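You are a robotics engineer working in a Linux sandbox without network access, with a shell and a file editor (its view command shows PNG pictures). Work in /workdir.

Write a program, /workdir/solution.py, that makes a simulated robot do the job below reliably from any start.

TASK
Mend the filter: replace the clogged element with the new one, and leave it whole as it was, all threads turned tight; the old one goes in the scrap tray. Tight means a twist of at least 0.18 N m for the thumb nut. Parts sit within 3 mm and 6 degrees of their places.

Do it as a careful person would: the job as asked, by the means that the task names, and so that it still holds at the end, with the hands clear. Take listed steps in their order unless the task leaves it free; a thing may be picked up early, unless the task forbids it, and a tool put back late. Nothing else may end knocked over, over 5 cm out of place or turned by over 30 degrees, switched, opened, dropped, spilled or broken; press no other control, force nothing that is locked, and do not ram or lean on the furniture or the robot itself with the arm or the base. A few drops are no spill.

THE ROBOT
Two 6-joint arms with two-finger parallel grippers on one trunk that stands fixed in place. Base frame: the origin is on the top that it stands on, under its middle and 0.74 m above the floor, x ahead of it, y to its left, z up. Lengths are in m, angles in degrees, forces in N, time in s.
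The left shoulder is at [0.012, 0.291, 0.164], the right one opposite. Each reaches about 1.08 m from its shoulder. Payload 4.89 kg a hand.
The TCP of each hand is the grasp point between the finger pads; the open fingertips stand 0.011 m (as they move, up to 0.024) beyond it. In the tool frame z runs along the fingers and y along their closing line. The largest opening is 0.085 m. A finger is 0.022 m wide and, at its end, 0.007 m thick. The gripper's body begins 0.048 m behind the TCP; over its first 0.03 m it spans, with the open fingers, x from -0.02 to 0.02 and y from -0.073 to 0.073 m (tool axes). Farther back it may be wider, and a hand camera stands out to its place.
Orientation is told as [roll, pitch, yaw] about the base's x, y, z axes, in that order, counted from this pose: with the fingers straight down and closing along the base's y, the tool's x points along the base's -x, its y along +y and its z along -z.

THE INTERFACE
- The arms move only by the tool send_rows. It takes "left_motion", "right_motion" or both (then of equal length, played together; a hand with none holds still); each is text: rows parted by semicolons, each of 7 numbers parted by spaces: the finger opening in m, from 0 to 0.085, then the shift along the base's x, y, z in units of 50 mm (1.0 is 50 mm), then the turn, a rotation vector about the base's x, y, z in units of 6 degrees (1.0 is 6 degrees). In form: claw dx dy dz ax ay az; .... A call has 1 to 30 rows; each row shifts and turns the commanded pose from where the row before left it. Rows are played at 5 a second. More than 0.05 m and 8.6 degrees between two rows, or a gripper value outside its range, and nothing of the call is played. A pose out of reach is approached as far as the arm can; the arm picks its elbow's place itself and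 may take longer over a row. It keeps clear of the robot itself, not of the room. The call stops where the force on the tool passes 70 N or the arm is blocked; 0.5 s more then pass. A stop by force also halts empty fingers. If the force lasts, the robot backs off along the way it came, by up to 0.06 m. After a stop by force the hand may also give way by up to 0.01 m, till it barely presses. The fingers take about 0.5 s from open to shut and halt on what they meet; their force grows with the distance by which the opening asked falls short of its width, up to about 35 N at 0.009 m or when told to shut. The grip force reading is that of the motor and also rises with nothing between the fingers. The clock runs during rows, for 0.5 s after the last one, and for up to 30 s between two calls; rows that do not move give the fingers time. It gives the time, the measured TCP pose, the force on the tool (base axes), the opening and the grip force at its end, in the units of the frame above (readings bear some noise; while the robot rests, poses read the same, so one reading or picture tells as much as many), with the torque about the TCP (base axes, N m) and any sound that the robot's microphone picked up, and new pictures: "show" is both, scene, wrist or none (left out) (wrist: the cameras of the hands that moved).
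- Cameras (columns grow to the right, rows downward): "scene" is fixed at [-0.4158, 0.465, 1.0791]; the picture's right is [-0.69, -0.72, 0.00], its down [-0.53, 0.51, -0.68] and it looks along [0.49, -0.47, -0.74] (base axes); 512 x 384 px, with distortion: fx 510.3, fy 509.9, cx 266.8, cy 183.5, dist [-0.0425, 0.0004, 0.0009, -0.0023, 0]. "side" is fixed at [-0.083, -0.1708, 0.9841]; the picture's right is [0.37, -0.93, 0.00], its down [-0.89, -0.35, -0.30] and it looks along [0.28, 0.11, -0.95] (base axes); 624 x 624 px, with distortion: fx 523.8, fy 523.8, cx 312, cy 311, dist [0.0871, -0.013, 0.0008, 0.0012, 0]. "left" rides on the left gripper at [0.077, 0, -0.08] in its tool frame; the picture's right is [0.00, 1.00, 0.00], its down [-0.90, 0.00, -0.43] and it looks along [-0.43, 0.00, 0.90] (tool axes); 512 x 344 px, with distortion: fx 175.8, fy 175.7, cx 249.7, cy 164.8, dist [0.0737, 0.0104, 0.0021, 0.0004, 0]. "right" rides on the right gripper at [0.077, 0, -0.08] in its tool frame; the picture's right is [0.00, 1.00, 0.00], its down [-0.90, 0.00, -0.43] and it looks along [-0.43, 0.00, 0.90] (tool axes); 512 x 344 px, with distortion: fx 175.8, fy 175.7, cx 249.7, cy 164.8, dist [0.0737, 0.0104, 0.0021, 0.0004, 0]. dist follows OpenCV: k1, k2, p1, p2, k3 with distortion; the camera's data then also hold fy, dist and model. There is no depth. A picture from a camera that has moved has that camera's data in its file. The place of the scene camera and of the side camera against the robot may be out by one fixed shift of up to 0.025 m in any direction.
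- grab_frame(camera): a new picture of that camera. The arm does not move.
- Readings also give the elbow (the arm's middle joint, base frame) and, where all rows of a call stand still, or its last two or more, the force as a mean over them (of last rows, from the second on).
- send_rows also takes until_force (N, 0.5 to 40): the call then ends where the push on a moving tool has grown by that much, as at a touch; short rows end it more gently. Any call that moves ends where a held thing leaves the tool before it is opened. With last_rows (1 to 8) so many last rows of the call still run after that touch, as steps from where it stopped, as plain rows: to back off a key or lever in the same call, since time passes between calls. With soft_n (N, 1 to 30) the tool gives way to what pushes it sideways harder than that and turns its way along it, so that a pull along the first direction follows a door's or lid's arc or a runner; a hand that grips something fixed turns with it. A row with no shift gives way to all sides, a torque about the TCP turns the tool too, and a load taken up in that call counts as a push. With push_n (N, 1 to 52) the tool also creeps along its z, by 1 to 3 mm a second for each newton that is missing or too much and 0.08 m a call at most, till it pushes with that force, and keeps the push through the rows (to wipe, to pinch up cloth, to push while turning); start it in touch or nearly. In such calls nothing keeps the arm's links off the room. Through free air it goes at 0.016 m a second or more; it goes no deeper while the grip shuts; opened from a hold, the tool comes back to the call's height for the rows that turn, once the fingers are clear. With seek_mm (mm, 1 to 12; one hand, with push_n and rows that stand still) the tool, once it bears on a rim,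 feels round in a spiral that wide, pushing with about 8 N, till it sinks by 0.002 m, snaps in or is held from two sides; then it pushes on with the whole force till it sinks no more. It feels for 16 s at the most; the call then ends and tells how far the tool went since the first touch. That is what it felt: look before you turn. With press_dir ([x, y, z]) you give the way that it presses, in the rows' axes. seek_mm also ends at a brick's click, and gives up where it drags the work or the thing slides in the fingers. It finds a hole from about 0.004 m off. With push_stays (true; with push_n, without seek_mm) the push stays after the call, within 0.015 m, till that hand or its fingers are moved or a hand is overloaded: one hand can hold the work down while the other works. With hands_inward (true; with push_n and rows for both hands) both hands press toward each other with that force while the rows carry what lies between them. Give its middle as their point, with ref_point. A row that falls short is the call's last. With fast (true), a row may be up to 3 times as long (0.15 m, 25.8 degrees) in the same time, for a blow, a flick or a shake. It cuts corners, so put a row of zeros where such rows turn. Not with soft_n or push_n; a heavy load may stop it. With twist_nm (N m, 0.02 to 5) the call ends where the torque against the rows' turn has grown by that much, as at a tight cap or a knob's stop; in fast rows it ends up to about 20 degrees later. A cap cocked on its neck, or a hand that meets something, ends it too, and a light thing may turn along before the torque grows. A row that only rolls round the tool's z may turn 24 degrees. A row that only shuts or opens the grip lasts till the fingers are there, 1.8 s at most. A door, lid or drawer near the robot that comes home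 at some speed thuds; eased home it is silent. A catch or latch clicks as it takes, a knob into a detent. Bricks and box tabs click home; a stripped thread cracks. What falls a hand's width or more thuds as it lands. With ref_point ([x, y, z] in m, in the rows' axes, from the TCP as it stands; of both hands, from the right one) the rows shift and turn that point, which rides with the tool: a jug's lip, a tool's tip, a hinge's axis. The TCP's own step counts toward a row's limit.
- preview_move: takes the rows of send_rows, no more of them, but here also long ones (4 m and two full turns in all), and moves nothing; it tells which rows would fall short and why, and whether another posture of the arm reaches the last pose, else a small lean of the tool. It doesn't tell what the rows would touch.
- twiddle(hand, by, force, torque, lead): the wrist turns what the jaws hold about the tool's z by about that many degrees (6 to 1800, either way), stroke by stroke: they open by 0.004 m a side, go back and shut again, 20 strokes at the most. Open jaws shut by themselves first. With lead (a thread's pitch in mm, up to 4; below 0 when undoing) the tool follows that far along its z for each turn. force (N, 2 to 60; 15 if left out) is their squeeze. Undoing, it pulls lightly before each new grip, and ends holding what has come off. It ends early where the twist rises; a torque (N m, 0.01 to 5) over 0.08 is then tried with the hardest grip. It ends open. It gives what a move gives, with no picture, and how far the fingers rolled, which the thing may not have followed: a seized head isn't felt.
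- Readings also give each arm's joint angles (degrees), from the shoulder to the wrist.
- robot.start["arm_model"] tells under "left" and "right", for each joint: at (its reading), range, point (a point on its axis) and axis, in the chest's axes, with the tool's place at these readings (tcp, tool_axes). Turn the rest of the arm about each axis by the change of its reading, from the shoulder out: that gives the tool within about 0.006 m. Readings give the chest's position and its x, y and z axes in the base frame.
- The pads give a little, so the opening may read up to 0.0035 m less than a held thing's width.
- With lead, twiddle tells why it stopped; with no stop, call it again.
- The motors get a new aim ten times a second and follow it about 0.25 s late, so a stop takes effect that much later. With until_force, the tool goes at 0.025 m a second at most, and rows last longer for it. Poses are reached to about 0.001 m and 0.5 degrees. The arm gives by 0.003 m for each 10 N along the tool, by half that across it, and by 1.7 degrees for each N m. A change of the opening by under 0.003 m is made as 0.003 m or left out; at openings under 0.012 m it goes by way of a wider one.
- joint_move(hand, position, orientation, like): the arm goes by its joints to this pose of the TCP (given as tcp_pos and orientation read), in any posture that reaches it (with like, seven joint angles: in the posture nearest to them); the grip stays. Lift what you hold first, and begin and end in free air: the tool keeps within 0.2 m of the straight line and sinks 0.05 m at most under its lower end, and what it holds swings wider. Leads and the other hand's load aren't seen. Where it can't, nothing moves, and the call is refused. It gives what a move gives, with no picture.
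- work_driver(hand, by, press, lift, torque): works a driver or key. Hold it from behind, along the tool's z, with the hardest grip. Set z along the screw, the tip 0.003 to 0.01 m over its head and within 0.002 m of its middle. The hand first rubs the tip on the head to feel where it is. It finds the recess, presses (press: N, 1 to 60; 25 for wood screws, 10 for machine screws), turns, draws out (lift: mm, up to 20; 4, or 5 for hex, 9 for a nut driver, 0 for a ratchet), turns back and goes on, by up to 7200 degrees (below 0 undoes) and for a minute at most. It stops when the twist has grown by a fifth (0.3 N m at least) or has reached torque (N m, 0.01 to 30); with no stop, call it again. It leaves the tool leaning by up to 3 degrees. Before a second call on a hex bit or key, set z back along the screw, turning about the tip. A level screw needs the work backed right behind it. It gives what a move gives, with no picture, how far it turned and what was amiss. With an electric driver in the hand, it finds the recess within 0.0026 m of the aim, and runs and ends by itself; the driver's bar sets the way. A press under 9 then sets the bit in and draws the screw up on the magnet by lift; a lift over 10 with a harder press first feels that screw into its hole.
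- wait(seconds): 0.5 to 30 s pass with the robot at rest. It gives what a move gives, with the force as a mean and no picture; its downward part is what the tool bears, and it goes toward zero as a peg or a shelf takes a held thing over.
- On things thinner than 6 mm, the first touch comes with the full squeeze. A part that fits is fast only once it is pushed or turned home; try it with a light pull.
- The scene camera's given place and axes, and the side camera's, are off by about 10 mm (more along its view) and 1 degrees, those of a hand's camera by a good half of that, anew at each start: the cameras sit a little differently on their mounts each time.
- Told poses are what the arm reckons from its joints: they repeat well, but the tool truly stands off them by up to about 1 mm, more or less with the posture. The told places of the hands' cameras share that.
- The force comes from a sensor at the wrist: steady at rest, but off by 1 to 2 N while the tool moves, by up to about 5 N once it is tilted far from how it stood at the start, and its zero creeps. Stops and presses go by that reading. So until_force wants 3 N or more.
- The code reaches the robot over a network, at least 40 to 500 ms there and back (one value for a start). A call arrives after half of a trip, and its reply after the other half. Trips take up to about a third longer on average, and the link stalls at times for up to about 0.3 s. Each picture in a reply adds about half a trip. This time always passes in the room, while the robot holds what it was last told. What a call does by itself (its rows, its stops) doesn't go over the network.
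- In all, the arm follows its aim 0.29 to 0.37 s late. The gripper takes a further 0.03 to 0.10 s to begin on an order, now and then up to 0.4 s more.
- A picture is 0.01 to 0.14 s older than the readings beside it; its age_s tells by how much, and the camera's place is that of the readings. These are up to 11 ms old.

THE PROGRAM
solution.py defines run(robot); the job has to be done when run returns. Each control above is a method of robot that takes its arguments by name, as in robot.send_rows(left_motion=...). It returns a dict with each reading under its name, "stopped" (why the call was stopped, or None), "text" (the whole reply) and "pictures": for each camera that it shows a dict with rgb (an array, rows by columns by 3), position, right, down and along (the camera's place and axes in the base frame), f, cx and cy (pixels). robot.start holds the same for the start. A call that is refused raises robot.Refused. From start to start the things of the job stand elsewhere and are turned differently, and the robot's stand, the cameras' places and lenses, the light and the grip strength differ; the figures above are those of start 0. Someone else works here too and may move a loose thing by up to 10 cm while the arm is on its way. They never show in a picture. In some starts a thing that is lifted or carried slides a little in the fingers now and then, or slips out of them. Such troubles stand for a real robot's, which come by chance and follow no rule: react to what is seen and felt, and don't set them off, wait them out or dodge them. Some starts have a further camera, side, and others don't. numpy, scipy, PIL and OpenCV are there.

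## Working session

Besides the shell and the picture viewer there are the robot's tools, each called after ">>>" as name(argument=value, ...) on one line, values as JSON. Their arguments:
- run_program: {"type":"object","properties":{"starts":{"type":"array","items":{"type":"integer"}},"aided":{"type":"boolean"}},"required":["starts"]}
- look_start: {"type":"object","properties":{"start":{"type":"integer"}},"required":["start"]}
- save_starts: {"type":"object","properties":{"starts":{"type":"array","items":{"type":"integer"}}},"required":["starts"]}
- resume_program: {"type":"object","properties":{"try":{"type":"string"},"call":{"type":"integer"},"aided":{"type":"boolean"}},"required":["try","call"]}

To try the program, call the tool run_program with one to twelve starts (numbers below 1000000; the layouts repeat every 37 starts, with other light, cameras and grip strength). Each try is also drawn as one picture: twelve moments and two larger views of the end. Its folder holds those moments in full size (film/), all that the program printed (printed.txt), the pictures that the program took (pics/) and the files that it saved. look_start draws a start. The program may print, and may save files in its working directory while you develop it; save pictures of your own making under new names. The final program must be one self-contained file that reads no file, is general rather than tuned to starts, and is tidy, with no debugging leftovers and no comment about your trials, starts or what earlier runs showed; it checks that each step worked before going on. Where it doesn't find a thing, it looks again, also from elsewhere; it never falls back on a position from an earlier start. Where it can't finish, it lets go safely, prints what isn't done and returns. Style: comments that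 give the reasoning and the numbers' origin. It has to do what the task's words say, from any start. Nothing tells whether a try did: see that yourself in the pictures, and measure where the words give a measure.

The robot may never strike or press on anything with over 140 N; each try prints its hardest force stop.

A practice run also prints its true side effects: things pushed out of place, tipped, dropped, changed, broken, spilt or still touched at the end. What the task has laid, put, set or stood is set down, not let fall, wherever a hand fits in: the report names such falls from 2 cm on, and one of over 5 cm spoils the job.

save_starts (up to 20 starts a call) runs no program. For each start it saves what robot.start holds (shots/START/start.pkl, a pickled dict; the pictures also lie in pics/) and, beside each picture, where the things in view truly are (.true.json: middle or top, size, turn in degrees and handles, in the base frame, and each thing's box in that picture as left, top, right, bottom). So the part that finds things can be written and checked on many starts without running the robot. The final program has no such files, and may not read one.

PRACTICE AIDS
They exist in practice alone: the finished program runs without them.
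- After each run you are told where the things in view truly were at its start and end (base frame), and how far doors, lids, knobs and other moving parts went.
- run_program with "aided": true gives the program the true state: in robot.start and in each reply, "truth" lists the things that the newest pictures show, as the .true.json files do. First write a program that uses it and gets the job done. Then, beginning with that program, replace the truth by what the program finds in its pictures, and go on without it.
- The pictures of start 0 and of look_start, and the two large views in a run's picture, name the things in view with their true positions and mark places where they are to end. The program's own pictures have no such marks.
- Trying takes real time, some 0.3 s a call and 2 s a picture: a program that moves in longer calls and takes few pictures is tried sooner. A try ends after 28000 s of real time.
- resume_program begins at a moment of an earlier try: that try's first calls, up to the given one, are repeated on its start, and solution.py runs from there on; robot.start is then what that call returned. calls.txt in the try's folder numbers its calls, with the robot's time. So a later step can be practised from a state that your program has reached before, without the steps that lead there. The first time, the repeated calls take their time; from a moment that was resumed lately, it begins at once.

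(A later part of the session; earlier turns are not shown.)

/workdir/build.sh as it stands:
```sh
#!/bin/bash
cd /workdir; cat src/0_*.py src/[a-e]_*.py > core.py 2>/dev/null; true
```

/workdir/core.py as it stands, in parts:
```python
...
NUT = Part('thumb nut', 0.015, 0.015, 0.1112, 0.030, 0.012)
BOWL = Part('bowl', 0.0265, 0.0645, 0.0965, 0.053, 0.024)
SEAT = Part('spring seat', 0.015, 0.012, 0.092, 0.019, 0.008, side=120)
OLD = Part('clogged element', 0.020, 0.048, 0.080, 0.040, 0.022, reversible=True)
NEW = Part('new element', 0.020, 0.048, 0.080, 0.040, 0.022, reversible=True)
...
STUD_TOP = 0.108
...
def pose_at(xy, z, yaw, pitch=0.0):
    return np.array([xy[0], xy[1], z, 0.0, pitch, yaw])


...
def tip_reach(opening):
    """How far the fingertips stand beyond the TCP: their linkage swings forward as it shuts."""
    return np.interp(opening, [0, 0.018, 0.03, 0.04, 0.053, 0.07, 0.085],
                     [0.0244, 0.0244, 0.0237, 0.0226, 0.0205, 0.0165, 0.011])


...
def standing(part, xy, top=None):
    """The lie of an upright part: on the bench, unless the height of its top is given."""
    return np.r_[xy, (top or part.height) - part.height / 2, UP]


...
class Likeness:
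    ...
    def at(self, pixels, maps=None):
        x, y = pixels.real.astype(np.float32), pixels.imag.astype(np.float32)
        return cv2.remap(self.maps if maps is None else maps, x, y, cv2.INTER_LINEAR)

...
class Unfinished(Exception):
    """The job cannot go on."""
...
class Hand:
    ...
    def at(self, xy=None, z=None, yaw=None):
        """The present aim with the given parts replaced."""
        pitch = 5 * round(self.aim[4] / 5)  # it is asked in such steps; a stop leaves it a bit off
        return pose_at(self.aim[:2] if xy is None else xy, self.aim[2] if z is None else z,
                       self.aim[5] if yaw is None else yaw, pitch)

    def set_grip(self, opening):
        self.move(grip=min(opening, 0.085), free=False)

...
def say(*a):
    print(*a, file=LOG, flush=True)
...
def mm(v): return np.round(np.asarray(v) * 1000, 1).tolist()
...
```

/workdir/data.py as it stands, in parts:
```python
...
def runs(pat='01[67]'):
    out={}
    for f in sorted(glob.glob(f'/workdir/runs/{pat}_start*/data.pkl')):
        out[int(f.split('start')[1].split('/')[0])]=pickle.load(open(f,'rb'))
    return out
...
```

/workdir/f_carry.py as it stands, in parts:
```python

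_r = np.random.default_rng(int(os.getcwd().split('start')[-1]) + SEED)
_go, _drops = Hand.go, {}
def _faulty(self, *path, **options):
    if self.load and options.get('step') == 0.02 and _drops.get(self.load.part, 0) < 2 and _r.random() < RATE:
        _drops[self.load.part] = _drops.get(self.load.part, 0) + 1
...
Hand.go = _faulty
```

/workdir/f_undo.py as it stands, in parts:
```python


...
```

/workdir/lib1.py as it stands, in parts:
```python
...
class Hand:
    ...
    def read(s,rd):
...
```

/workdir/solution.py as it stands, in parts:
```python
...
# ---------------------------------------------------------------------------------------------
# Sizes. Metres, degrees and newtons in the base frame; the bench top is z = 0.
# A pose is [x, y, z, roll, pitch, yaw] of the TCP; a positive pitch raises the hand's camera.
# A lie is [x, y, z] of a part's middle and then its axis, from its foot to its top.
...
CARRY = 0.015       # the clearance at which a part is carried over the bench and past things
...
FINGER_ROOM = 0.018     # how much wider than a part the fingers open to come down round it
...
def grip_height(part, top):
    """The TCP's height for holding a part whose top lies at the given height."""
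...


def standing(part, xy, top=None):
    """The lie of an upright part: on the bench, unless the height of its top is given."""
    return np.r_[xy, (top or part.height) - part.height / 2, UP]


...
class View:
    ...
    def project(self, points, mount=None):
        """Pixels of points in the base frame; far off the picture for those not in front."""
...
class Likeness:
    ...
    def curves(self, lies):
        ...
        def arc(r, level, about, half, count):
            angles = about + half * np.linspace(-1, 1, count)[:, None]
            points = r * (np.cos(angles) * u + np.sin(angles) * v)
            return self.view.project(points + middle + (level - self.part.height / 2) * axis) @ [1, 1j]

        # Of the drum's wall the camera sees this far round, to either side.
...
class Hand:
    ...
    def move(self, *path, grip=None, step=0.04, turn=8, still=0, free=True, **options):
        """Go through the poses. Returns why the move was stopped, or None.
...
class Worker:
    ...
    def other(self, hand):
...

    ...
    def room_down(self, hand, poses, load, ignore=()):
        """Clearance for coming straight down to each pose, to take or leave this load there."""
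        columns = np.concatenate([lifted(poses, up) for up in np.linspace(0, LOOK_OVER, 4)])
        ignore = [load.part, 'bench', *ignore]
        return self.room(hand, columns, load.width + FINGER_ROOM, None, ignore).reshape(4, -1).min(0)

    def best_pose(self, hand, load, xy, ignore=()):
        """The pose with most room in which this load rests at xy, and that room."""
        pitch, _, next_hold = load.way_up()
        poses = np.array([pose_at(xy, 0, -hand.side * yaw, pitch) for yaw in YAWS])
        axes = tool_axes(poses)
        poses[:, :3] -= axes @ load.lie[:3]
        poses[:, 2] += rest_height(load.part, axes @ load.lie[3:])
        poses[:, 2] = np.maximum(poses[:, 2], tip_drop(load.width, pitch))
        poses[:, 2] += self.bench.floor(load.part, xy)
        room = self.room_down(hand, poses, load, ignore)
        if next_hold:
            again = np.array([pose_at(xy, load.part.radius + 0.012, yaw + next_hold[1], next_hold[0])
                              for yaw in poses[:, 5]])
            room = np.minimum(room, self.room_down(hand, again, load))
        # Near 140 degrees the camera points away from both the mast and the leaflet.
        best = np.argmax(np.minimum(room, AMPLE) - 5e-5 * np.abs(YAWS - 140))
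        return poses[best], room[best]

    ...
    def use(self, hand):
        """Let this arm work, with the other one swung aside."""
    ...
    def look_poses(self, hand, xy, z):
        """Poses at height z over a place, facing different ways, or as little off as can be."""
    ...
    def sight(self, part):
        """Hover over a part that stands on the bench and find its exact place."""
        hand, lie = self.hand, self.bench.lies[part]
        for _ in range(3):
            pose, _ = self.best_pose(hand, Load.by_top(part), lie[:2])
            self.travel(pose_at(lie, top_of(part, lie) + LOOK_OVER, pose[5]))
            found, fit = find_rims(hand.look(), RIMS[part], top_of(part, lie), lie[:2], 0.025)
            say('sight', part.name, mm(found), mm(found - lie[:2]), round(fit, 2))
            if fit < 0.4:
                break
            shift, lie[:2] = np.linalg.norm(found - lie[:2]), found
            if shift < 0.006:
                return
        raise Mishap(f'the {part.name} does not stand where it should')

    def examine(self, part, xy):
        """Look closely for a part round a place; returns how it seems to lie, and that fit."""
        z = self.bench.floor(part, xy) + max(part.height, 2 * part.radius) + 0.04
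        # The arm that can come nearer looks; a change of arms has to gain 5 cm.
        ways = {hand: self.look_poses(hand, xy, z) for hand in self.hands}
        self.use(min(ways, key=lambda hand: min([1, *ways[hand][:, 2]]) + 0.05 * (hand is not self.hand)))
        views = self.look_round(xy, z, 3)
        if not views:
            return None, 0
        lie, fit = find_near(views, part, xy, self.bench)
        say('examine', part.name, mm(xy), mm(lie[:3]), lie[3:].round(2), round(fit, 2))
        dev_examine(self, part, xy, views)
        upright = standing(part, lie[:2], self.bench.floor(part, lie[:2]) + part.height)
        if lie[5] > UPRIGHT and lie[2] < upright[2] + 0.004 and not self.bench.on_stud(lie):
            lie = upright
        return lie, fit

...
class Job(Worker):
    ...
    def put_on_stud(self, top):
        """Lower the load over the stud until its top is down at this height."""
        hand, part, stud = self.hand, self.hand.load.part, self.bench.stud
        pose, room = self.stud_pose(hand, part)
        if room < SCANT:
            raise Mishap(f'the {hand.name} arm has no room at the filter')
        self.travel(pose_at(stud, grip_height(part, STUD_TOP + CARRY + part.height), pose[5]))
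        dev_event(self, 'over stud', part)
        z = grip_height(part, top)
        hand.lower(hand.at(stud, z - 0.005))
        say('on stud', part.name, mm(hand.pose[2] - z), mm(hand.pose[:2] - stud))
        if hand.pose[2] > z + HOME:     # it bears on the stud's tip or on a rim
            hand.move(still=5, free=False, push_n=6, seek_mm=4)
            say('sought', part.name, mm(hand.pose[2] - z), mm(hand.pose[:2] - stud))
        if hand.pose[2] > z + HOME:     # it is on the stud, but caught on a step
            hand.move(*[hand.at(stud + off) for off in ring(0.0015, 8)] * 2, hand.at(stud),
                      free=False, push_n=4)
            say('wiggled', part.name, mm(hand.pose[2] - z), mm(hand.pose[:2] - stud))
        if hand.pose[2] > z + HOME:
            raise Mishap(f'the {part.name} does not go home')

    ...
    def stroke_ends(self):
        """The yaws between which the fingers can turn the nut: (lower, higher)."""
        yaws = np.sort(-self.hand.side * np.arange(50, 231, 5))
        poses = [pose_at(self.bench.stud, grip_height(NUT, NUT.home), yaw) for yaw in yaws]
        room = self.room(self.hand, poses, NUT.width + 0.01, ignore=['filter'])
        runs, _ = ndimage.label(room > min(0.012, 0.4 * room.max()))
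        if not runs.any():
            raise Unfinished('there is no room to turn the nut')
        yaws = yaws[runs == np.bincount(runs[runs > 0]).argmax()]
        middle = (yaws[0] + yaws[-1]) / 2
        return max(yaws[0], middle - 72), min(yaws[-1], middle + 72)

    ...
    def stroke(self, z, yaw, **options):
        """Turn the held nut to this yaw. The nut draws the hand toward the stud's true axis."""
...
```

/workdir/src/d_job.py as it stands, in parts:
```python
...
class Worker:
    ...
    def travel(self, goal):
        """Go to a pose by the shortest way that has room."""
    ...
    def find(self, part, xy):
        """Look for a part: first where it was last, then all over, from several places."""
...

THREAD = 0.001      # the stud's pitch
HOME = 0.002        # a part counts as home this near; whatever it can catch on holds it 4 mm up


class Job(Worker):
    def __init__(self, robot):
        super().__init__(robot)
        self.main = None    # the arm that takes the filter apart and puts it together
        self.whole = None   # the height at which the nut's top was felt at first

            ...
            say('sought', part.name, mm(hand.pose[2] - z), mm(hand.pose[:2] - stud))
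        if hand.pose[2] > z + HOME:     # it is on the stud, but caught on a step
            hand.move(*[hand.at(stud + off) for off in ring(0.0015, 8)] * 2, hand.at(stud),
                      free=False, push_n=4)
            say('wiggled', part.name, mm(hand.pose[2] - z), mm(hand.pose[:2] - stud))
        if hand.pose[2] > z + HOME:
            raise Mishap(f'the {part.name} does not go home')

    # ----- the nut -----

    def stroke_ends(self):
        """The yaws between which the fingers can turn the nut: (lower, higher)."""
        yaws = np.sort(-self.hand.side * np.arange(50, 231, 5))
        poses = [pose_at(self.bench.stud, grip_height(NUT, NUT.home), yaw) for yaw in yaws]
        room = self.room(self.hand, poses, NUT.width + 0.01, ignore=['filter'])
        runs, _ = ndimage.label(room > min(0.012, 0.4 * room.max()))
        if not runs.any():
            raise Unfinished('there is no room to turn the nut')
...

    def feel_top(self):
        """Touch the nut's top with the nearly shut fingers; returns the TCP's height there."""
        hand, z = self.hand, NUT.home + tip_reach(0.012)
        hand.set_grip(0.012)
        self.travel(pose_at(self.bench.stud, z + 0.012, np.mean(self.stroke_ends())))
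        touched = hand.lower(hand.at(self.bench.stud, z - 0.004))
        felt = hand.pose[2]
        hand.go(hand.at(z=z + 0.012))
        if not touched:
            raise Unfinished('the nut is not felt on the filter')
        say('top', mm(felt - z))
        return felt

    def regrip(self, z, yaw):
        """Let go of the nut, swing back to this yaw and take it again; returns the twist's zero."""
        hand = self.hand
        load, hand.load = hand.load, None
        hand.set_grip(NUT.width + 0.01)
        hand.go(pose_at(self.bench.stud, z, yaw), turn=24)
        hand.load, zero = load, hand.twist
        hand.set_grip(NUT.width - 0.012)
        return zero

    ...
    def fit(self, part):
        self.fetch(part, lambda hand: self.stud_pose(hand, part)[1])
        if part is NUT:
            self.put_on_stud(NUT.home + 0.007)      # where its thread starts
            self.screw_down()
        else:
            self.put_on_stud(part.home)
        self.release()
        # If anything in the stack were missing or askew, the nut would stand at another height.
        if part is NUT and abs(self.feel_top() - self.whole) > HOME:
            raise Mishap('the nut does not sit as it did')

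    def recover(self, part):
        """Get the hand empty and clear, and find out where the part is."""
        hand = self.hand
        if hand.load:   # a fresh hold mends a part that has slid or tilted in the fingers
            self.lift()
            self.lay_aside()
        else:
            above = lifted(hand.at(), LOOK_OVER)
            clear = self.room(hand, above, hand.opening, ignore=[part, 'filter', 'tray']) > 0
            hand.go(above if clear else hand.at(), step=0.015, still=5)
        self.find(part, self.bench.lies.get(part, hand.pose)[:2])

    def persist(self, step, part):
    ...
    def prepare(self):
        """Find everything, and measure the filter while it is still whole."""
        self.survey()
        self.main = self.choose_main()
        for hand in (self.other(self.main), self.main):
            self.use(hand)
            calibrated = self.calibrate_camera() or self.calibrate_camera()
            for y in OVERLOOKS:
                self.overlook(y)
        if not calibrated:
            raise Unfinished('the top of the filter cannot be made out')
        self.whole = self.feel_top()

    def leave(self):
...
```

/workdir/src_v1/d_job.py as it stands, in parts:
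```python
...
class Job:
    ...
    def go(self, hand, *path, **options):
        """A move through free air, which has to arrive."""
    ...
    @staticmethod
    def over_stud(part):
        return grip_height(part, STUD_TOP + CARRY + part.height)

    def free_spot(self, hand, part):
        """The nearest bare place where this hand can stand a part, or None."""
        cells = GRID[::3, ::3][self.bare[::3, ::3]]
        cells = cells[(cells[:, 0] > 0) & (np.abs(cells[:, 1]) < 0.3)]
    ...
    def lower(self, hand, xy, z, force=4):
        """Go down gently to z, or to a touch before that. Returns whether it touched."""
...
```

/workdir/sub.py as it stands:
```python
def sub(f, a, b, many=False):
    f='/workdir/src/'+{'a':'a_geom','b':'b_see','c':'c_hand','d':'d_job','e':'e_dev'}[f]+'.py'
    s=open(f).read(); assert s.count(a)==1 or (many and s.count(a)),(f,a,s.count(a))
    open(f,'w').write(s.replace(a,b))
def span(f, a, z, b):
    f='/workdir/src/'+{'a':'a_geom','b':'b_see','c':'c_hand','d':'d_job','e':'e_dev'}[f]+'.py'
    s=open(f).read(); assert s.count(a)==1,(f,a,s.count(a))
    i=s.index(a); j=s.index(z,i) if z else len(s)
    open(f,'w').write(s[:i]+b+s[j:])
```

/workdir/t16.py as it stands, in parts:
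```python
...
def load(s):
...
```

View /workdir/v/a.png

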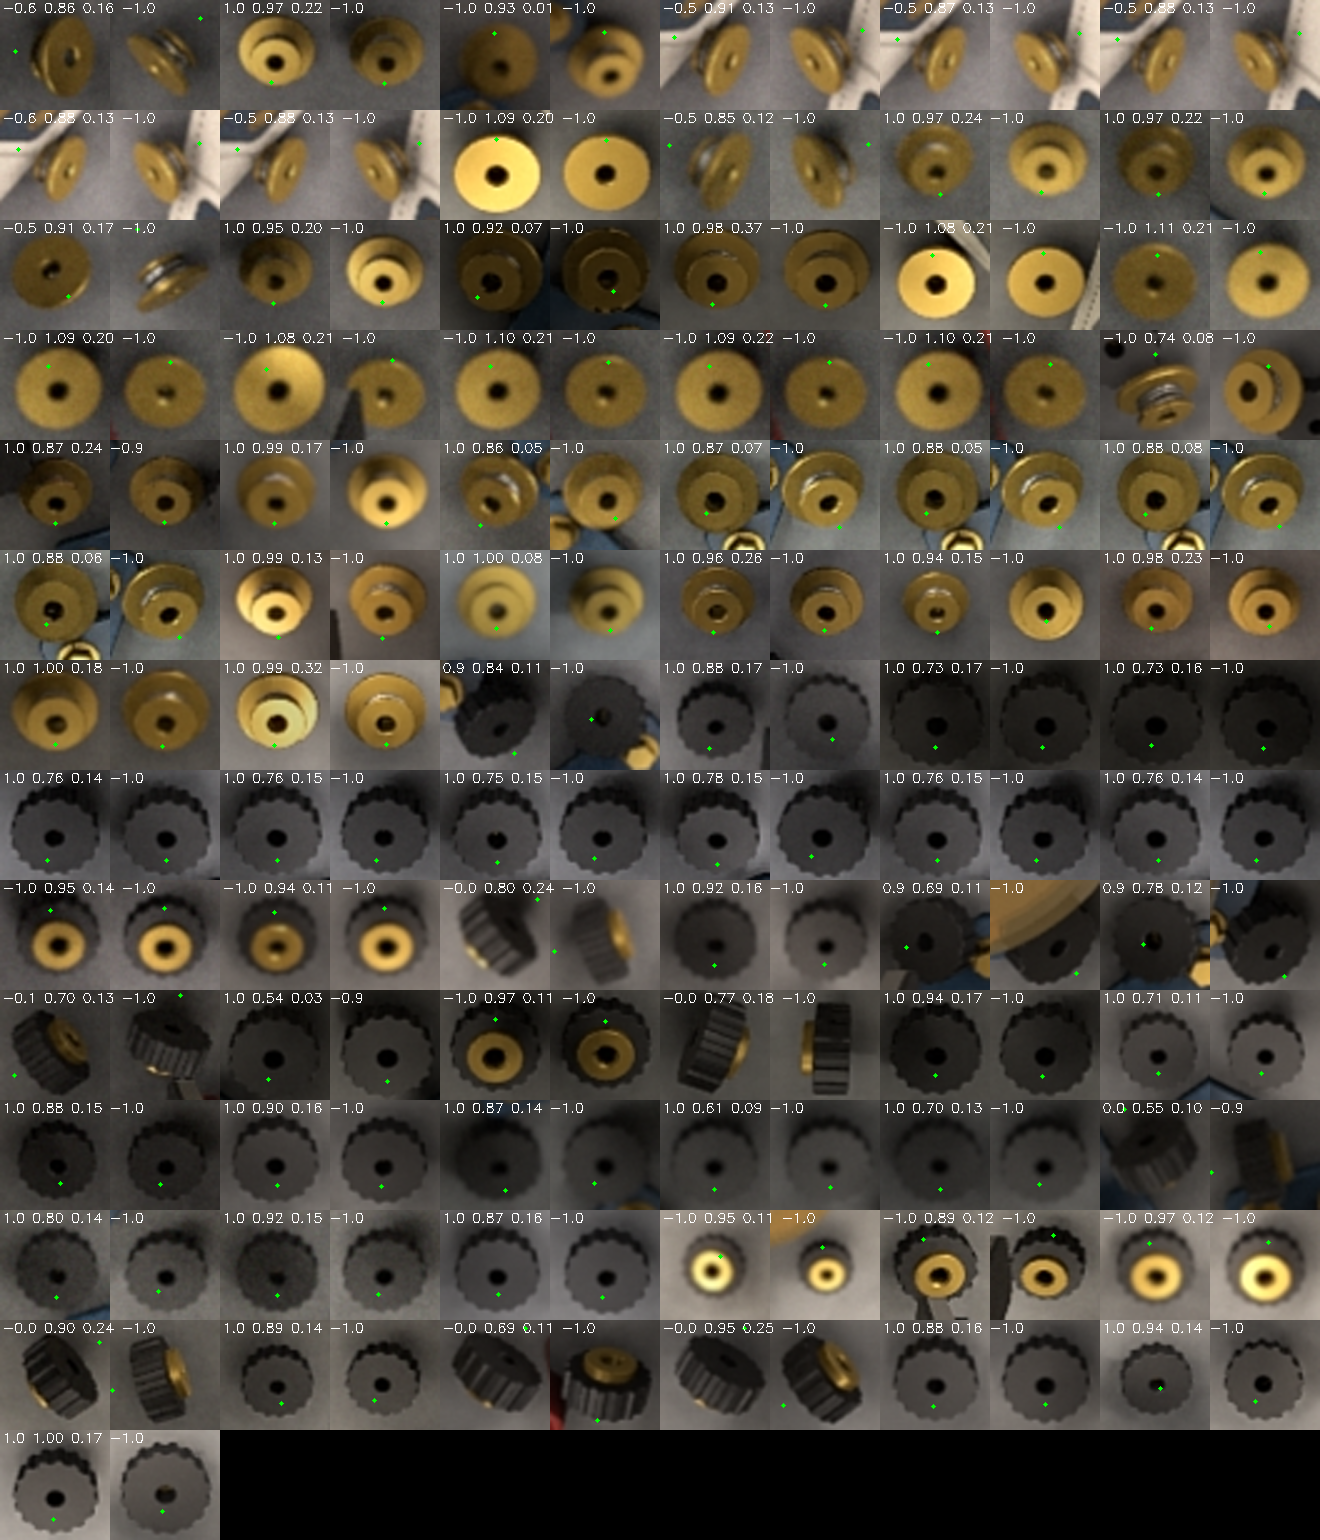

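```bash
cd /workdir; sed -n '/def lift(self)/,/def plan_right/p' src/d_job.py; cat > t15.py <<'EOF'
from sub import *
span('d', '''    def feel_top(self):''', '''    def regrip(self''', '')
sub('d', '''    # ----- the nut -----
''', '''    def feel_top(self, part):
        """Touch the stack beside the stud; returns how far above this part's home its top is."""
        hand, stud = self.hand, self.bench.stud
        home = part.home + tip_reach(STRADDLE)
        above = STUD_TOP + part.height + tip_reach(STRADDLE)
        hand.set_grip(STRADDLE)
        self.travel(pose_at(stud, above, np.mean(self.stroke_ends())))
        touched = hand.lower(hand.at(stud, home - 0.004))
        height = hand.pose[2] - home if touched else -np.inf
        hand.go(hand.at(z=above))
        say('top', part.name, mm(height))
        return height

    # ----- the nut -----
''')
sub('d', '''THREAD = 0.001      # the stud's pitch
''', '''THREAD = 0.001      # the stud's pitch
STRADDLE = 0.012    # the opening at which the fingers pass the stud and touch any part's top
''')
sub('d', "abs(self.feel_top() - self.whole) > HOME", "abs(self.feel_top(NUT) - self.whole) > HOME")
sub('d', '''        self.whole = self.feel_top()
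''', '''        self.whole = self.feel_top(NUT)
        if abs(self.whole) > 2 * HOME:
            raise Unfinished('the nut is not felt on the filter')
''')
sub('d', "self.whole = None   # the height at which the nut's top was felt at first", "self.whole = None   # what feel_top() told of the nut at first")
sub('d', '''        self.find(part, self.bench.lies.get(part, hand.pose)[:2])
''', '''        xy, stud = self.bench.lies.pop(part, hand.pose)[:2], self.bench.stud
        # What has slid down the stud is hard to see against the part below, but easy to feel.
        if np.linalg.norm(xy - stud) < 0.008 and abs(self.feel_top(part) - self.whole) < HOME:
            self.bench.lies[part] = standing(part, stud, part.home)
        else:
            self.find(part, xy)
''')
EOF
python3 t15.py; ./build.sh; grep -n "feel_top" mock.py f_*.py
```

```text
    def lift(self):
        """Lift the load clear of the bench or of the stud."""
        hand, part, stud = self.hand, self.hand.load.part, self.bench.stud
        goal = lifted(hand.at(), CARRY)
        if np.linalg.norm(goal[:2] - stud) < 0.008 and not goal[4]:
            goal = hand.at(stud, max(hand.aim[2], grip_height(part, STUD_TOP + CARRY + part.height)))
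        if hand.move(goal, step=0.005, until_force=15, still=1):
            self.release()
            raise Mishap(f'the {part.name} does not come up')

    def plan_right(self, part):
mock.py:45:            if caller[0] == 'lower' and caller[1] in ('set_down', 'put_on_stud', 'feel_top'):
mock.py:46:                goal[2] += {'set_down': 0.008, 'put_on_stud': 0.005, 'feel_top': 0.004}[caller[1]]; why = 'touch'
mock.py:61:    job.feel_top0, job.feel_top = job.feel_top, lambda: job.feel_top0() * 0
f_undo.py:24:    job.whole = job.feel_top()
```

```bash
cd /workdir; sed -i 's/lambda: job.feel_top0() \* 0/lambda part: job.feel_top0(part) * 0/' mock.py; sed -i 's/job.feel_top()/job.feel_top(NUT)/' f_undo.py; python3 mock.py 0 '[0]' '[0,3,6,10,17,21]' | tail -3
(cat core.py; cat <<'EOF'

_n = int(os.getcwd().split('start')[-1])
if _n == 10:
    SEED, RATE = 7, 0.3
else:
    SEED, RATE = 0, 0
    FAULTS = {('over stud', p.name): [('none',)] for p in (NEW, SEAT, BOWL, NUT)}
    FAULTS.update({('lifted', p.name): [('none',)] for p in ((SEAT, NUT) if _n % 2 else (BOWL, OLD))})
EOF
cat f_carry.py) > solution.py
```

```text
6 of 6
```

>>> run_program(starts=[10,35,4,17])

```text
start 10: the program ran to its end; ended at 1323 s after 731 calls; force stops 0; side effects: none; picture: runs/042_start10/film.png
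truly, at the start (base frame, m): new element middle [0.078, 0.233, 0.024], turned -10.0 degrees; spring seat middle [0.095, 0.04, 0.086], turned -90.0 degrees; filter bowl middle [0.095, 0.04, 0.064], turned -90.0 degrees; thumb nut middle [0.095, 0.04, 0.104], turned -90.0 degrees; clogged element middle [0.095, 0.04, 0.056], turned -90.0 degrees; scrap tray top [0.08, -0.211, 0.004], turned -95.0 degrees; light switch rocker middle [0.484, 0.25, 0.453], turned to 7.0 degrees (shut -7.0, open 7.0); filter leaflet middle [0.354, -0.017, 0.133], turned -96.0 degrees
truly, at the end (base frame, m): new element middle [0.095, 0.04, 0.056], turned 60.0 degrees; spring seat middle [0.095, 0.041, 0.086], turned -83.0 degrees; filter bowl middle [0.096, 0.04, 0.064], turned -179.0 degrees; thumb nut middle [0.095, 0.04, 0.104], turned -140.0 degrees; clogged element middle [0.1, -0.184, 0.028], turned -160.0 degrees; scrap tray top [0.08, -0.211, 0.004], turned -95.0 degrees; filter leaflet middle [0.354, -0.017, 0.133], turned -96.0 degrees
truly, parts that move: light switch rocker turns from -7 (shut) to 7 (open) degrees: 7 at the start, 7 to 7 on the way, 7 at the end
FAULT bowl [122.4, 100.4, 148.1]
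Trying again: the bowl has left the fingers.
FAULT bowl [42.0, 128.5, 64.3]
Trying again: the bowl has left the fingers.
FAULT thumb nut [149.9, 24.1, 132.3]
Trying again: the thumb nut has left the fingers.
FAULT thumb nut [164.8, 38.9, 85.4]
Trying again: the thumb nut has left the fingers.
Done: the filter is whole, its nut is tight and the old element is in the tray.

start 35: the program ran to its end; ended at 771 s after 435 calls; force stops 0; side effects: none; picture: runs/042_start35/film.png
truly, at the start (base frame, m): new element middle [0.17, 0.144, 0.024], turned -133.0 degrees; spring seat middle [0.145, -0.01, 0.086], turned -90.0 degrees; filter bowl middle [0.145, -0.01, 0.064], turned -90.0 degrees; thumb nut middle [0.145, -0.01, 0.104], turned -90.0 degrees; clogged element middle [0.145, -0.01, 0.056], turned -90.0 degrees; scrap tray top [0.088, -0.19, 0.004], turned -95.0 degrees; filter leaflet middle [0.392, 0.061, 0.133], turned -86.0 degrees
truly, at the end (base frame, m): new element middle [0.145, -0.01, 0.056], turned -125.0 degrees; spring seat middle [0.145, -0.011, 0.086], turned -75.0 degrees; filter bowl middle [0.145, -0.01, 0.064], turned -90.0 degrees; thumb nut middle [0.145, -0.01, 0.104], turned -122.0 degrees; clogged element middle [0.091, -0.19, 0.028], turned -91.0 degrees; scrap tray top [0.088, -0.19, 0.004], turned -95.0 degrees; filter leaflet middle [0.392, 0.061, 0.133], turned -86.0 degrees
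FAULT lifted thumb nut ('none',)
Trying again: the thumb nut has left the fingers.
FAULT lifted spring seat ('none',)
Trying again: the spring seat has left the fingers.
FAULT over stud new element ('none',)
Trying again: the new element has left the fingers.
FAULT over stud spring seat ('none',)
Trying again: the spring seat has left the fingers.
FAULT over stud bowl ('none',)
Trying again: the bowl has left the fingers.
FAULT over stud thumb nut ('none',)
Trying again: the thumb nut has left the fingers.
Done: the filter is whole, its nut is tight and the old element is in the tray.

start 4: the program ran to its end; ended at 884 s after 486 calls; force stops 0; side effects: none; picture: runs/042_start4/film.png
truly, at the start (base frame, m): new element middle [0.139, 0.092, 0.024], turned 84.0 degrees; filter bowl middle [0.145, -0.01, 0.064], turned -90.0 degrees; thumb nut middle [0.145, -0.01, 0.104], turned -90.0 degrees; clogged element middle [0.145, -0.01, 0.056], turned -90.0 degrees; scrap tray top [0.063, -0.189, 0.004], turned -105.0 degrees; filter leaflet middle [0.398, -0.123, 0.133], turned -96.0 degrees
truly, at the end (base frame, m): new element middle [0.145, -0.009, 0.056], turned 53.0 degrees; spring seat middle [0.145, -0.011, 0.086], turned -96.0 degrees; filter bowl middle [0.145, -0.011, 0.064], turned -70.0 degrees; thumb nut middle [0.145, -0.01, 0.104], turned -164.0 degrees; clogged element middle [0.061, -0.182, 0.028], turned -102.0 degrees; scrap tray top [0.063, -0.189, 0.004], turned -105.0 degrees; light switch rocker middle [0.533, 0.2, 0.453], turned to 7.0 degrees (shut -7.0, open 7.0); filter leaflet middle [0.398, -0.123, 0.133], turned -96.0 degrees
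truly, parts that move: light switch rocker turns from -7 (shut) to 7 (open) degrees: 7 at the start, 7 to 7 on the way, 7 at the end
FAULT lifted bowl ('none',)
Trying again: the bowl has left the fingers.
FAULT lifted clogged element ('none',)
Trying again: the clogged element has left the fingers.
FAULT over stud new element ('none',)
Trying again: the new element has left the fingers.
FAULT over stud spring seat ('none',)
Trying again: the spring seat has left the fingers.
FAULT over stud bowl ('none',)
Trying again: the bowl has left the fingers.
Trying again: the thumb nut does not stand where it should.
FAULT over stud thumb nut ('none',)
Trying again: the thumb nut has left the fingers.
Done: the filter is whole, its nut is tight and the old element is in the tray.

start 17: the program ran to its end; ended at 927 s after 583 calls; force stops 0; side effects: none; picture: runs/042_start17/film.png
truly, at the start (base frame, m): new element middle [0.249, -0.045, 0.024], turned 118.0 degrees; spring seat middle [0.105, -0.04, 0.086], turned 90.0 degrees; filter bowl middle [0.105, -0.04, 0.064], turned 90.0 degrees; thumb nut middle [0.105, -0.04, 0.104], turned 90.0 degrees; clogged element middle [0.105, -0.04, 0.056], turned 90.0 degrees; scrap tray top [0.147, 0.138, 0.004], turned 56.0 degrees
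truly, at the end (base frame, m): new element middle [0.106, -0.04, 0.056], turned 121.0 degrees; spring seat middle [0.105, -0.041, 0.086], turned -179.0 degrees; filter bowl middle [0.105, -0.04, 0.064], turned 94.0 degrees; thumb nut middle [0.105, -0.04, 0.104], turned -7.0 degrees; clogged element middle [0.151, 0.145, 0.028], turned 141.0 degrees; scrap tray top [0.147, 0.138, 0.004], turned 56.0 degrees; scrap tray middle [0.147, 0.138, 0.013], turned 56.0 degrees
FAULT lifted thumb nut ('none',)
Trying again: the thumb nut has left the fingers.
FAULT lifted spring seat ('none',)
Trying again: the spring seat has left the fingers.
FAULT over stud new element ('none',)
Trying again: the new element has left the fingers.
FAULT over stud spring seat ('none',)
Trying again: the spring seat has left the fingers.
FAULT over stud bowl ('none',)
Trying again: the bowl has left the fingers.
Trying again: the bowl does not go home.
FAULT over stud thumb nut ('none',)
Trying again: the thumb nut has left the fingers.
Done: the filter is whole, its nut is tight and the old element is in the tray.
```

```bash
cd /workdir; grep -h "^FAULT\|^MISHAP\|^examine\|^search\|^set right\|^wiggled\|^sought\|^on stud\|^top\|^sight\|^tighten" runs/042_start17/log.txt | cut -c1-120 | tail -34; grep -h "^top" runs/042_start{4,35}/log.txt | tr '\n' ';'
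```

```text
top spring seat 0.2
sight spring seat [192.1, 28.3] [-0.3, 0.7] 1.01
sight clogged element [151.6, 145.4] [-0.0, 0.1] 1.12
sight new element [249.7, -44.0] [-1.4, -7.4] 1.19
sight new element [249.5, -44.2] [-0.2, -0.2] 1.2
FAULT over stud new element ('none',)
MISHAP the new element has left the fingers
top new element 0.0
on stud new element -0.1 [0.1, -0.1]
sight spring seat [192.3, 28.2] [0.2, -0.2] 1.06
FAULT over stud spring seat ('none',)
MISHAP the spring seat has left the fingers
top spring seat 0.2
on stud spring seat -0.6 [0.7, -0.5]
sight bowl [107.8, -163.5] [0.1, 0.1] 0.68
FAULT over stud bowl ('none',)
MISHAP the bowl has left the fingers
top bowl 15.3
examine bowl [105.6, -39.6] [108.7, -40.2, 76.8] [ 0.16 -0.05  0.99] 0.72
on stud bowl 12.5 [0.4, -0.6]
sought bowl 12.4 [3.3, 3.1]
wiggled bowl 12.7 [0.3, -0.9]
MISHAP the bowl does not go home
examine bowl [204.0, -6.9] [199.2, -8.9, 31.1] [-0. -0.  1.] 0.87
sight bowl [199.6, -8.6] [0.5, 0.2] 0.71
on stud bowl -0.4 [0.2, -0.5]
sight thumb nut [192.2, -91.2] [0.2, -0.1] 0.73
FAULT over stud thumb nut ('none',)
MISHAP the thumb nut has left the fingers
top thumb nut 6.5
examine thumb nut [105.8, -40.4] [104.6, -39.9, 108.6] [0.07 0.01 1.  ] 0.83
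on stud thumb nut -1.1 [0.0, 0.1]
tighten 51 0.37 0.14 0.15 0.17 0.26 0.28 0.36 0.33 0.37 0.3 0.23 0.22 0.19 0.09 0.24 0.31 0.46 0.44
top thumb nut 0.3
top thumb nut 0.3;top bowl 14.8;top clogged element -0.2;top new element -0.1;top spring seat -0.3;top bowl 17.7;top thumb nut 6.3;top thumb nut 0.2;top thumb nut 0.3;top thumb nut 6.3;top spring seat -0.1;top new element 0.0;top spring seat -0.1;top bowl 0.1;top thumb nut 6.5;top thumb nut 0.5;
```

```bash
cd /workdir; cat > src/0_doc.py <<'EOF'
"""Replace the clogged element of a filter, and put the filter together again.

From the top down, a thumb nut, a bowl, a spring seat and the element sit on one threaded stud.
The program

1. finds the filter, the new element, the scrap tray and the leaflet with the hands' cameras,
2. unscrews the nut, and stands nut, bowl and seat on bare bench,
3. stands the old element in the tray,
4. lowers new element, seat, bowl and nut over the stud, each until it is felt to be home,
5. screws the nut down until the wrist reads about twice the twist asked for.

Each step is checked by sight or by touch. A part that has been moved, or has slid or fallen, is
searched for and stood upright, and its step is taken up again.
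"""

EOF
cat > t15.py <<'EOF'
from sub import *
span('d', '''        if not runs.any():''', '''        middle = (yaws[0]''', '''        sizes = np.bincount(runs, minlength=2)[1:]
        if sizes.max() < 4:
            raise Unfinished('there is no room to turn the nut')
        yaws = yaws[runs == 1 + sizes.argmax()]
''')
EOF
python3 t15.py
cat > final.py <<'EOF'
import ast, re, glob
text = ''.join(open(f).read() for f in sorted(glob.glob('/workdir/src/[0a-d]_*.py')))
lines = [l for l in text.split('\n') if not re.match(r'\s*(say|dbg|dev_\w+)\(', l)]
text = '\n'.join(lines).rstrip('\n') + '\n'
open('/workdir/solution.py', 'w').write(text)
tree = ast.parse(text)
for k, l in enumerate(text.split('\n'), 1):
    if len(l) > 100 or l != l.rstrip(): print('long', k, len(l), l)
loads = {n.id for n in ast.walk(tree) if isinstance(n, ast.Name) and isinstance(n.ctx, ast.Load)}
attrs = {n.attr for n in ast.walk(tree) if isinstance(n, ast.Attribute) and isinstance(n.ctx, ast.Load)}
defined = set(dir(__builtins__))
for n in ast.walk(tree):
    if isinstance(n, ast.Name) and isinstance(n.ctx, ast.Store): defined.add(n.id)
    if isinstance(n, ast.arg): defined.add(n.arg)
    if isinstance(n, ast.ExceptHandler) and n.name: defined.add(n.name)
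    if isinstance(n, ast.alias):
        name = n.asname or n.name; defined.add(name)
        if name not in loads: print('unused import', name)
    if isinstance(n, (ast.FunctionDef, ast.ClassDef)):
        defined.add(n.name)
        if n.name not in loads | attrs and not n.name.startswith('__') and n.name != 'run': print('unused def', n.name)
    if isinstance(n, ast.Attribute) and isinstance(n.ctx, ast.Store) and n.attr not in attrs: print('unused attr', n.attr)
    if isinstance(n, ast.FunctionDef):
        used = {m.id for m in ast.walk(n) if isinstance(m, ast.Name) and isinstance(m.ctx, ast.Load)}
        names = {m.id for m in ast.walk(n) if isinstance(m, ast.Name) and isinstance(m.ctx, ast.Store)} | {a.arg for a in n.args.args}
        for name in names - used - {'_', 'self'}: print('unused local', n.name, name)
for n in tree.body:
    if isinstance(n, ast.Assign):
        for m in ast.walk(n):
            if isinstance(m, ast.Name) and isinstance(m.ctx, ast.Store) and m.id not in loads: print('unused const', m.id)
print('undefined', loads - defined, 'lines', text.count('\n'))
EOF
./build.sh; python3 final.py
```

```text
long 205 102         if skew < SKEW:     # a hold near the end that is to be uppermost keeps the hand off the bench
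long 486 102         """Map what has changed since an earlier picture from the same pose, give or take 2 pixels."""
long 632 101     score = score / sum(weight for _, _, weight in rims) * (np.linalg.norm(offsets, axis=-1) < reach)
long 723 103             return self.view.project(points + middle + (level - self.part.height / 2) * axis) @ [1, 1j]
long 749 101         colour = (self.at(points - out) + self.at((points + middle) / 2)) / 2 - self.at(points + out)
long 983 101         return self.room(hand, columns, load.width + FINGER_ROOM, None, ignore).reshape(4, -1).min(0)
long 996 101             again = np.array([pose_at(xy, load.part.radius + 0.012, yaw + next_hold[1], next_hold[0])
long 1230 106         self.use(min(ways, key=lambda hand: min([1, *ways[hand][:, 2]]) + 0.05 * (hand is not self.hand)))
long 1357 101             goal = hand.at(stud, max(hand.aim[2], grip_height(part, STUD_TOP + CARRY + part.height)))
undefined set() lines 1688
```

```bash
cd /workdir; cat > t15.py <<'EOF'
from sub import *
sub('a', "# a hold near the end that is to be uppermost keeps the hand off the bench", "# held near the end that is to go up, the hand stays off the bench")
sub('b', "Map what has changed since an earlier picture from the same pose, give or take 2 pixels.", "Map what differs from an earlier picture from the same pose, give or take 2 pixels.")
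sub('b', '''    score = score / sum(weight for _, _, weight in rims) * (np.linalg.norm(offsets, axis=-1) < reach)
''', '''    score *= (np.linalg.norm(offsets, axis=-1) < reach) / sum(weight for _, _, weight in rims)
''')
sub('b', '''            points = r * (np.cos(angles) * u + np.sin(angles) * v)
            return self.view.project(points + middle + (level - self.part.height / 2) * axis) @ [1, 1j]
''', '''            points = middle + r * (np.cos(angles) * u + np.sin(angles) * v)
            return self.view.project(points + (level - self.part.height / 2) * axis) @ [1, 1j]
''')
sub('b', '''        colour = (self.at(points - out) + self.at((points + middle) / 2)) / 2 - self.at(points + out)
        fit = edges + 0.4 * np.sum(colour[..., 2] * share, 1) / share.sum(1)
''', '''        inside = (self.at(points - out) + self.at((points + middle) / 2)) / 2
        colour = (inside - self.at(points + out))[..., 2]
        fit = edges + 0.4 * np.sum(colour * share, 1) / share.sum(1)
''')
sub('d', '''        ignore = [load.part, 'bench', *ignore]
        return self.room(hand, columns, load.width + FINGER_ROOM, None, ignore).reshape(4, -1).min(0)
''', '''        ignore = [load.part, 'bench', *ignore]
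        room = self.room(hand, columns, load.width + FINGER_ROOM, ignore=ignore)
        return room.reshape(4, -1).min(0)
''')
sub('d', '''        if next_hold:
            again = np.array([pose_at(xy, load.part.radius + 0.012, yaw + next_hold[1], next_hold[0])
                              for yaw in poses[:, 5]])
''', '''        if next_hold:   # there has to be room to take it again, too
            again = pose_at(xy, load.part.radius + 0.012, next_hold[1], next_hold[0])
            again = again + poses * [0, 0, 0, 0, 0, 1]
''')
sub('d', '''        ways = {hand: self.look_poses(hand, xy, z) for hand in self.hands}
        self.use(min(ways, key=lambda hand: min([1, *ways[hand][:, 2]]) + 0.05 * (hand is not self.hand)))
''', '''        lowest = {hand: self.look_poses(hand, xy, z)[:, 2].min(initial=1) for hand in self.hands}
        self.use(min(lowest, key=lambda hand: lowest[hand] + 0.05 * (hand is not self.hand)))
''')
sub('d', '''            goal = hand.at(stud, max(hand.aim[2], grip_height(part, STUD_TOP + CARRY + part.height)))
''', '''            goal = hand.at(stud, max(hand.aim[2], over_stud(part)))
''')
sub('d', "pose_at(stud, grip_height(part, STUD_TOP + CARRY + part.height), pose[5])", "pose_at(stud, over_stud(part), pose[5])")
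sub('a', '''def standing(part, xy, top=None):''', '''def over_stud(part):
    """The TCP's height for carrying a part over the stud's tip."""
    return grip_height(part, STUD_TOP + CARRY + part.height)


def standing(part, xy, top=None):''')
sub('a', '''# Sizes. Metres, degrees and newtons in the base frame; the bench top is z = 0.
''', '''# Sizes, as measured on this make of filter and on its bench. Where things stand is looked for.
# Metres, degrees and newtons in the base frame; the bench top is z = 0.
''')
EOF
python3 t15.py; ./build.sh; python3 final.py; python3 mock.py 0 '[0]' | tail -3; sed -n '/^THREAD/,$p' solution.py | sed -n '/def feel_top/,$p'
```

```text
undefined set() lines 1696
37 of 37
    def feel_top(self, part):
        """Touch the stack beside the stud; returns how far above this part's home its top is."""
        hand, stud = self.hand, self.bench.stud
        home = part.home + tip_reach(STRADDLE)
        above = STUD_TOP + part.height + tip_reach(STRADDLE)
        hand.set_grip(STRADDLE)
        self.travel(pose_at(stud, above, np.mean(self.stroke_ends())))
        touched = hand.lower(hand.at(stud, home - 0.004))
        height = hand.pose[2] - home if touched else -np.inf
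        hand.go(hand.at(z=above))
        return height

    # ----- the nut -----

    def stroke_ends(self):
        """The yaws between which the fingers can turn the nut: (lower, higher)."""
        yaws = np.sort(-self.hand.side * np.arange(50, 231, 5))
        poses = [pose_at(self.bench.stud, grip_height(NUT, NUT.home), yaw) for yaw in yaws]
        room = self.room(self.hand, poses, NUT.width + 0.01, ignore=['filter'])
        runs, _ = ndimage.label(room > min(0.012, 0.4 * room.max()))
        sizes = np.bincount(runs, minlength=2)[1:]
        if sizes.max() < 4:
            raise Unfinished('there is no room to turn the nut')
        yaws = yaws[runs == 1 + sizes.argmax()]
        middle = (yaws[0] + yaws[-1]) / 2
        return max(yaws[0], middle - 72), min(yaws[-1], middle + 72)

    def regrip(self, z, yaw):
        """Let go of the nut, swing back to this yaw and take it again; returns the twist's zero."""
        hand = self.hand
        load, hand.load = hand.load, None
        hand.set_grip(NUT.width + 0.01)
        hand.go(pose_at(self.bench.stud, z, yaw), turn=24)
        hand.load, zero = load, hand.twist
        hand.set_grip(NUT.width - 0.012)
        return zero

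    def stroke(self, z, yaw, **options):
        """Turn the held nut to this yaw. The nut draws the hand toward the stud's true axis."""
        hand, start = self.hand, self.hand.pose[:2]
        why = hand.move(pose_at(self.bench.stud, z, yaw), turn=24, free=False, **options)
        self.bench.plate[:2] += 0.3 * ((start + hand.pose[:2]) / 2 - self.bench.stud)
        return why

    def nut_is_free(self):
        """Pull by 3.5 mm, which is some 10 N if the thread holds, and see if the hand rises."""
        hand = self.hand
        z, before = hand.aim[2], hand.pose[2]
        hand.move(hand.at(z=z + 0.0035), still=1, free=False)
        if hand.pose[2] - before > 0.0018 and hand.force[2] > -3:
            return True
        hand.move(hand.at(z=z), free=False)
        return False

    def unscrew(self, top):
        """Take the nut, whose top is at this height, and turn it until it is off its thread."""
        low, high = self.stroke_ends()
        home, z = grip_height(NUT, NUT.home), grip_height(NUT, top)
        self.hand.set_grip(NUT.width + 0.01)
        self.travel(pose_at(self.bench.stud, z + 0.022, low))
        self.grasp(pose_at(self.bench.stud, z, low), Load.by_top(NUT))
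        for _ in range(int(12 * 360 / (high - low))):
            z = min(z + (high - low) / 360 * THREAD, home + 0.011)
            self.stroke(z, high)
            # The stud reaches some 6 mm up into the nut.
            if z > home + 0.005 and self.nut_is_free():
                return
            self.regrip(z, low)
        raise Unfinished('the nut does not come off')

    def tighten(self, z, low, high):
        """Turn on in small steps; returns whether the nut then holds 1.5 times the twist asked.

        The pads ride over the nut's corners, which makes single readings jump by 0.1 N m and
        more. So several readings have to agree, and the turn goes on to twice the twist asked.
        """
        hand, twists = self.hand, []
        zero = self.regrip(z, high)
        for yaw in np.arange(high - 3, max(low, high - 75), -3):
            hand.move(hand.at(yaw=yaw), free=False)
            twists.append(hand.twist - zero)
            if np.sum(np.array(twists) > 2 * TIGHT) > 3:
                break
        return np.sum(np.array(twists) > 1.5 * TIGHT) > 2

    def screw_down(self):
        """Run the nut down from the start of its thread, pressing lightly, and tighten it."""
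        hand, (low, high) = self.hand, self.stroke_ends()
        home, z = grip_height(NUT, NUT.home), self.hand.pose[2]
        for _ in range(int(12 * 360 / (high - low))):
            z = max(home, z - (hand.aim[5] - low) / 360 * THREAD)
            if self.stroke(z - 0.0005, low, twist_nm=0.12) and self.tighten(z, low, high):
                return
            self.regrip(z, high)
        raise Mishap('the nut does not get tight')

    # ----- the steps -----

    def take_off(self, part):
        self.fetch(part, lambda hand: AMPLE)
        self.lay_aside()
        self.sight(part)

    def is_scrapped(self):
        """Whether the old element is down inside the tray."""
        lie = self.bench.lies[OLD]
        return self.bench.in_tray(lie, 0.01) and lie[2] < TRAY_FLOOR + OLD.height / 2 + 0.005

    def scrap(self, part):
        if self.is_scrapped():
            return
        self.fetch(part, lambda hand: self.tray_pose(hand)[1])
        for _ in range(3):
            pose, room = self.tray_pose(self.hand)
            if room < SCANT:
                raise Mishap(f'the {self.hand.name} arm has no room at the tray')
            self.travel(lifted(pose, TRAY_RIM - TRAY_FLOOR + CARRY))
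            if not self.follow_tray(self.hand.look()):
                break
        self.set_down(pose)
        self.sight(part)
        self.follow_tray(self.hand.look())
        if not self.is_scrapped():
            raise Mishap(f'the {part.name} is not in the tray')

    def fit(self, part):
        self.fetch(part, lambda hand: self.stud_pose(hand, part)[1])
        if part is NUT:
            self.put_on_stud(NUT.home + 0.007)      # where its thread starts
            self.screw_down()
        else:
            self.put_on_stud(part.home)
        self.release()
        # If anything in the stack were missing or askew, the nut would stand at another height.
        if part is NUT and abs(self.feel_top(NUT) - self.whole) > HOME:
            raise Mishap('the nut does not sit as it did')

    def recover(self, part):
        """Get the hand empty and clear, and find out where the part is."""
        hand = self.hand
        if hand.load:   # a fresh hold mends a part that has slid or tilted in the fingers
            self.lift()
            self.lay_aside()
        else:
            above = lifted(hand.at(), LOOK_OVER)
            clear = self.room(hand, above, hand.opening, ignore=[part, 'filter', 'tray']) > 0
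            hand.go(above if clear else hand.at(), step=0.015, still=5)
        xy, stud = self.bench.lies.pop(part, hand.pose)[:2], self.bench.stud
        # What has slid down the stud is hard to see against the part below, but easy to feel.
        if np.linalg.norm(xy - stud) < 0.008 and abs(self.feel_top(part) - self.whole) < HOME:
            self.bench.lies[part] = standing(part, stud, part.home)
        else:
            self.find(part, xy)

    def persist(self, step, part):
        """Do a step, and take it up again from wherever a mishap leaves its part."""
        trouble = None
        for _ in range(6):
            try:
                if trouble:
                    self.recover(part)
                self.review()
                return step(part)
            except Mishap as mishap:
                trouble = mishap
                print(f'Trying again: {mishap}.')
        raise Unfinished(trouble)

    def prepare(self):
        """Find everything, and measure the filter while it is still whole."""
        self.survey()
        self.main = self.choose_main()
        for hand in (self.other(self.main), self.main):
            self.use(hand)
            calibrated = self.calibrate_camera() or self.calibrate_camera()
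            for y in OVERLOOKS:
                self.overlook(y)
        if not calibrated:
            raise Unfinished('the top of the filter cannot be made out')
        self.whole = self.feel_top(NUT)
        if abs(self.whole) > 2 * HOME:
            raise Unfinished('the nut is not felt on the filter')

    def leave(self):
        """Put down whatever is held, and take the hand up and away."""
        hand = self.hand
        if hand and hand.load:
            with contextlib.suppress(Unfinished):
                self.lift()
                self.lay_aside()
        if hand and hand.load:
            with contextlib.suppress(Unfinished):
                hand.lower(hand.at(z=0.01))
                self.release()
        if hand:
            hand.move(lifted(hand.at(), 0.02), still=1)
            self.travel(self.lookout(hand))


def run(robot):
    job = Job(robot)
    steps = [('take off', job.take_off, part) for part in (NUT, BOWL, SEAT)]
    steps += [('scrap', job.scrap, OLD)]
    steps += [('fit', job.fit, part) for part in (NEW, SEAT, BOWL, NUT)]
    steps += [('check on', job.scrap, OLD)]     # which does nothing if it is still in the tray
    try:
        job.prepare()
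        while steps:
            job.persist(*steps[0][1:])
            del steps[0]
        print('Done: the filter is whole, its nut is tight and the old element is in the tray.')
    except (Unfinished, robot.Refused) as why:
        left = ', '.join(f'{verb} the {part.name}' for verb, _, part in steps)
        print(f'Stopped: {why}. Not done: {left}.')
    finally:
        with contextlib.suppress(Unfinished, robot.Refused):
            job.leave()
```

```bash
cd /workdir; cat > t15.py <<'EOF'
from sub import *
sub('d', '''THREAD = 0.001      # the stud's pitch
''', '''THREAD = 0.001      # the stud's pitch
TURNS = 12          # the most that the nut is turned, which is twice the length of thread in it
''')
sub('d', 'range(int(12 * 360 / (high - low)))', 'range(int(TURNS * 360 / (high - low)))', many=True)
sub('d', '''        return max(yaws[0], middle - 72), min(yaws[-1], middle + 72)
''', '''        return max(yaws[0], middle - 72), min(yaws[-1], middle + 72)    # six rows of 24 degrees
''')
sub('d', '''            if self.stroke(z - 0.0005, low, twist_nm=0.12) and''', '''            # It runs freely at 0.03 N m, so 0.12 more means that it has met the bowl.
            if self.stroke(z - 0.0005, low, twist_nm=0.12) and''')
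sub('d', '''        hand.load, zero = load, hand.twist
        hand.set_grip(NUT.width - 0.012)
''', '''        hand.load, zero = load, hand.twist
        hand.set_grip(NUT.width - 0.012)    # from 0.009 short the fingers give their full force
''')
sub('d', '''        if hand.move(goal, step=0.005, until_force=15, still=1):
''', '''        if hand.move(goal, step=0.005, until_force=15, still=1):    # no part weighs near 15 N
''')
sub('d', '''        for hand in (self.other(self.main), self.main):
            self.use(hand)
''', '''        # Either arm may have to search for a part later on, and needs pictures to compare with.
        for hand in (self.other(self.main), self.main):
            self.use(hand)
''')
sub('d', '''            if fit < 0.4:
                break
''', '''            if fit < 0.4:       # a part that is there gives 0.6 and more
                break
''')
EOF
python3 t15.py; ./build.sh; python3 final.py; grep -h "^sight" runs/03[3467]*/log.txt runs/04[12]*/log.txt | awk '{print $NF}' | sort -n | awk '$1>0.25 && $1<0.62' | tr '\n' ' '; cp solution.py final_v1.py
```

```text
undefined set() lines 1699
0.28 
```

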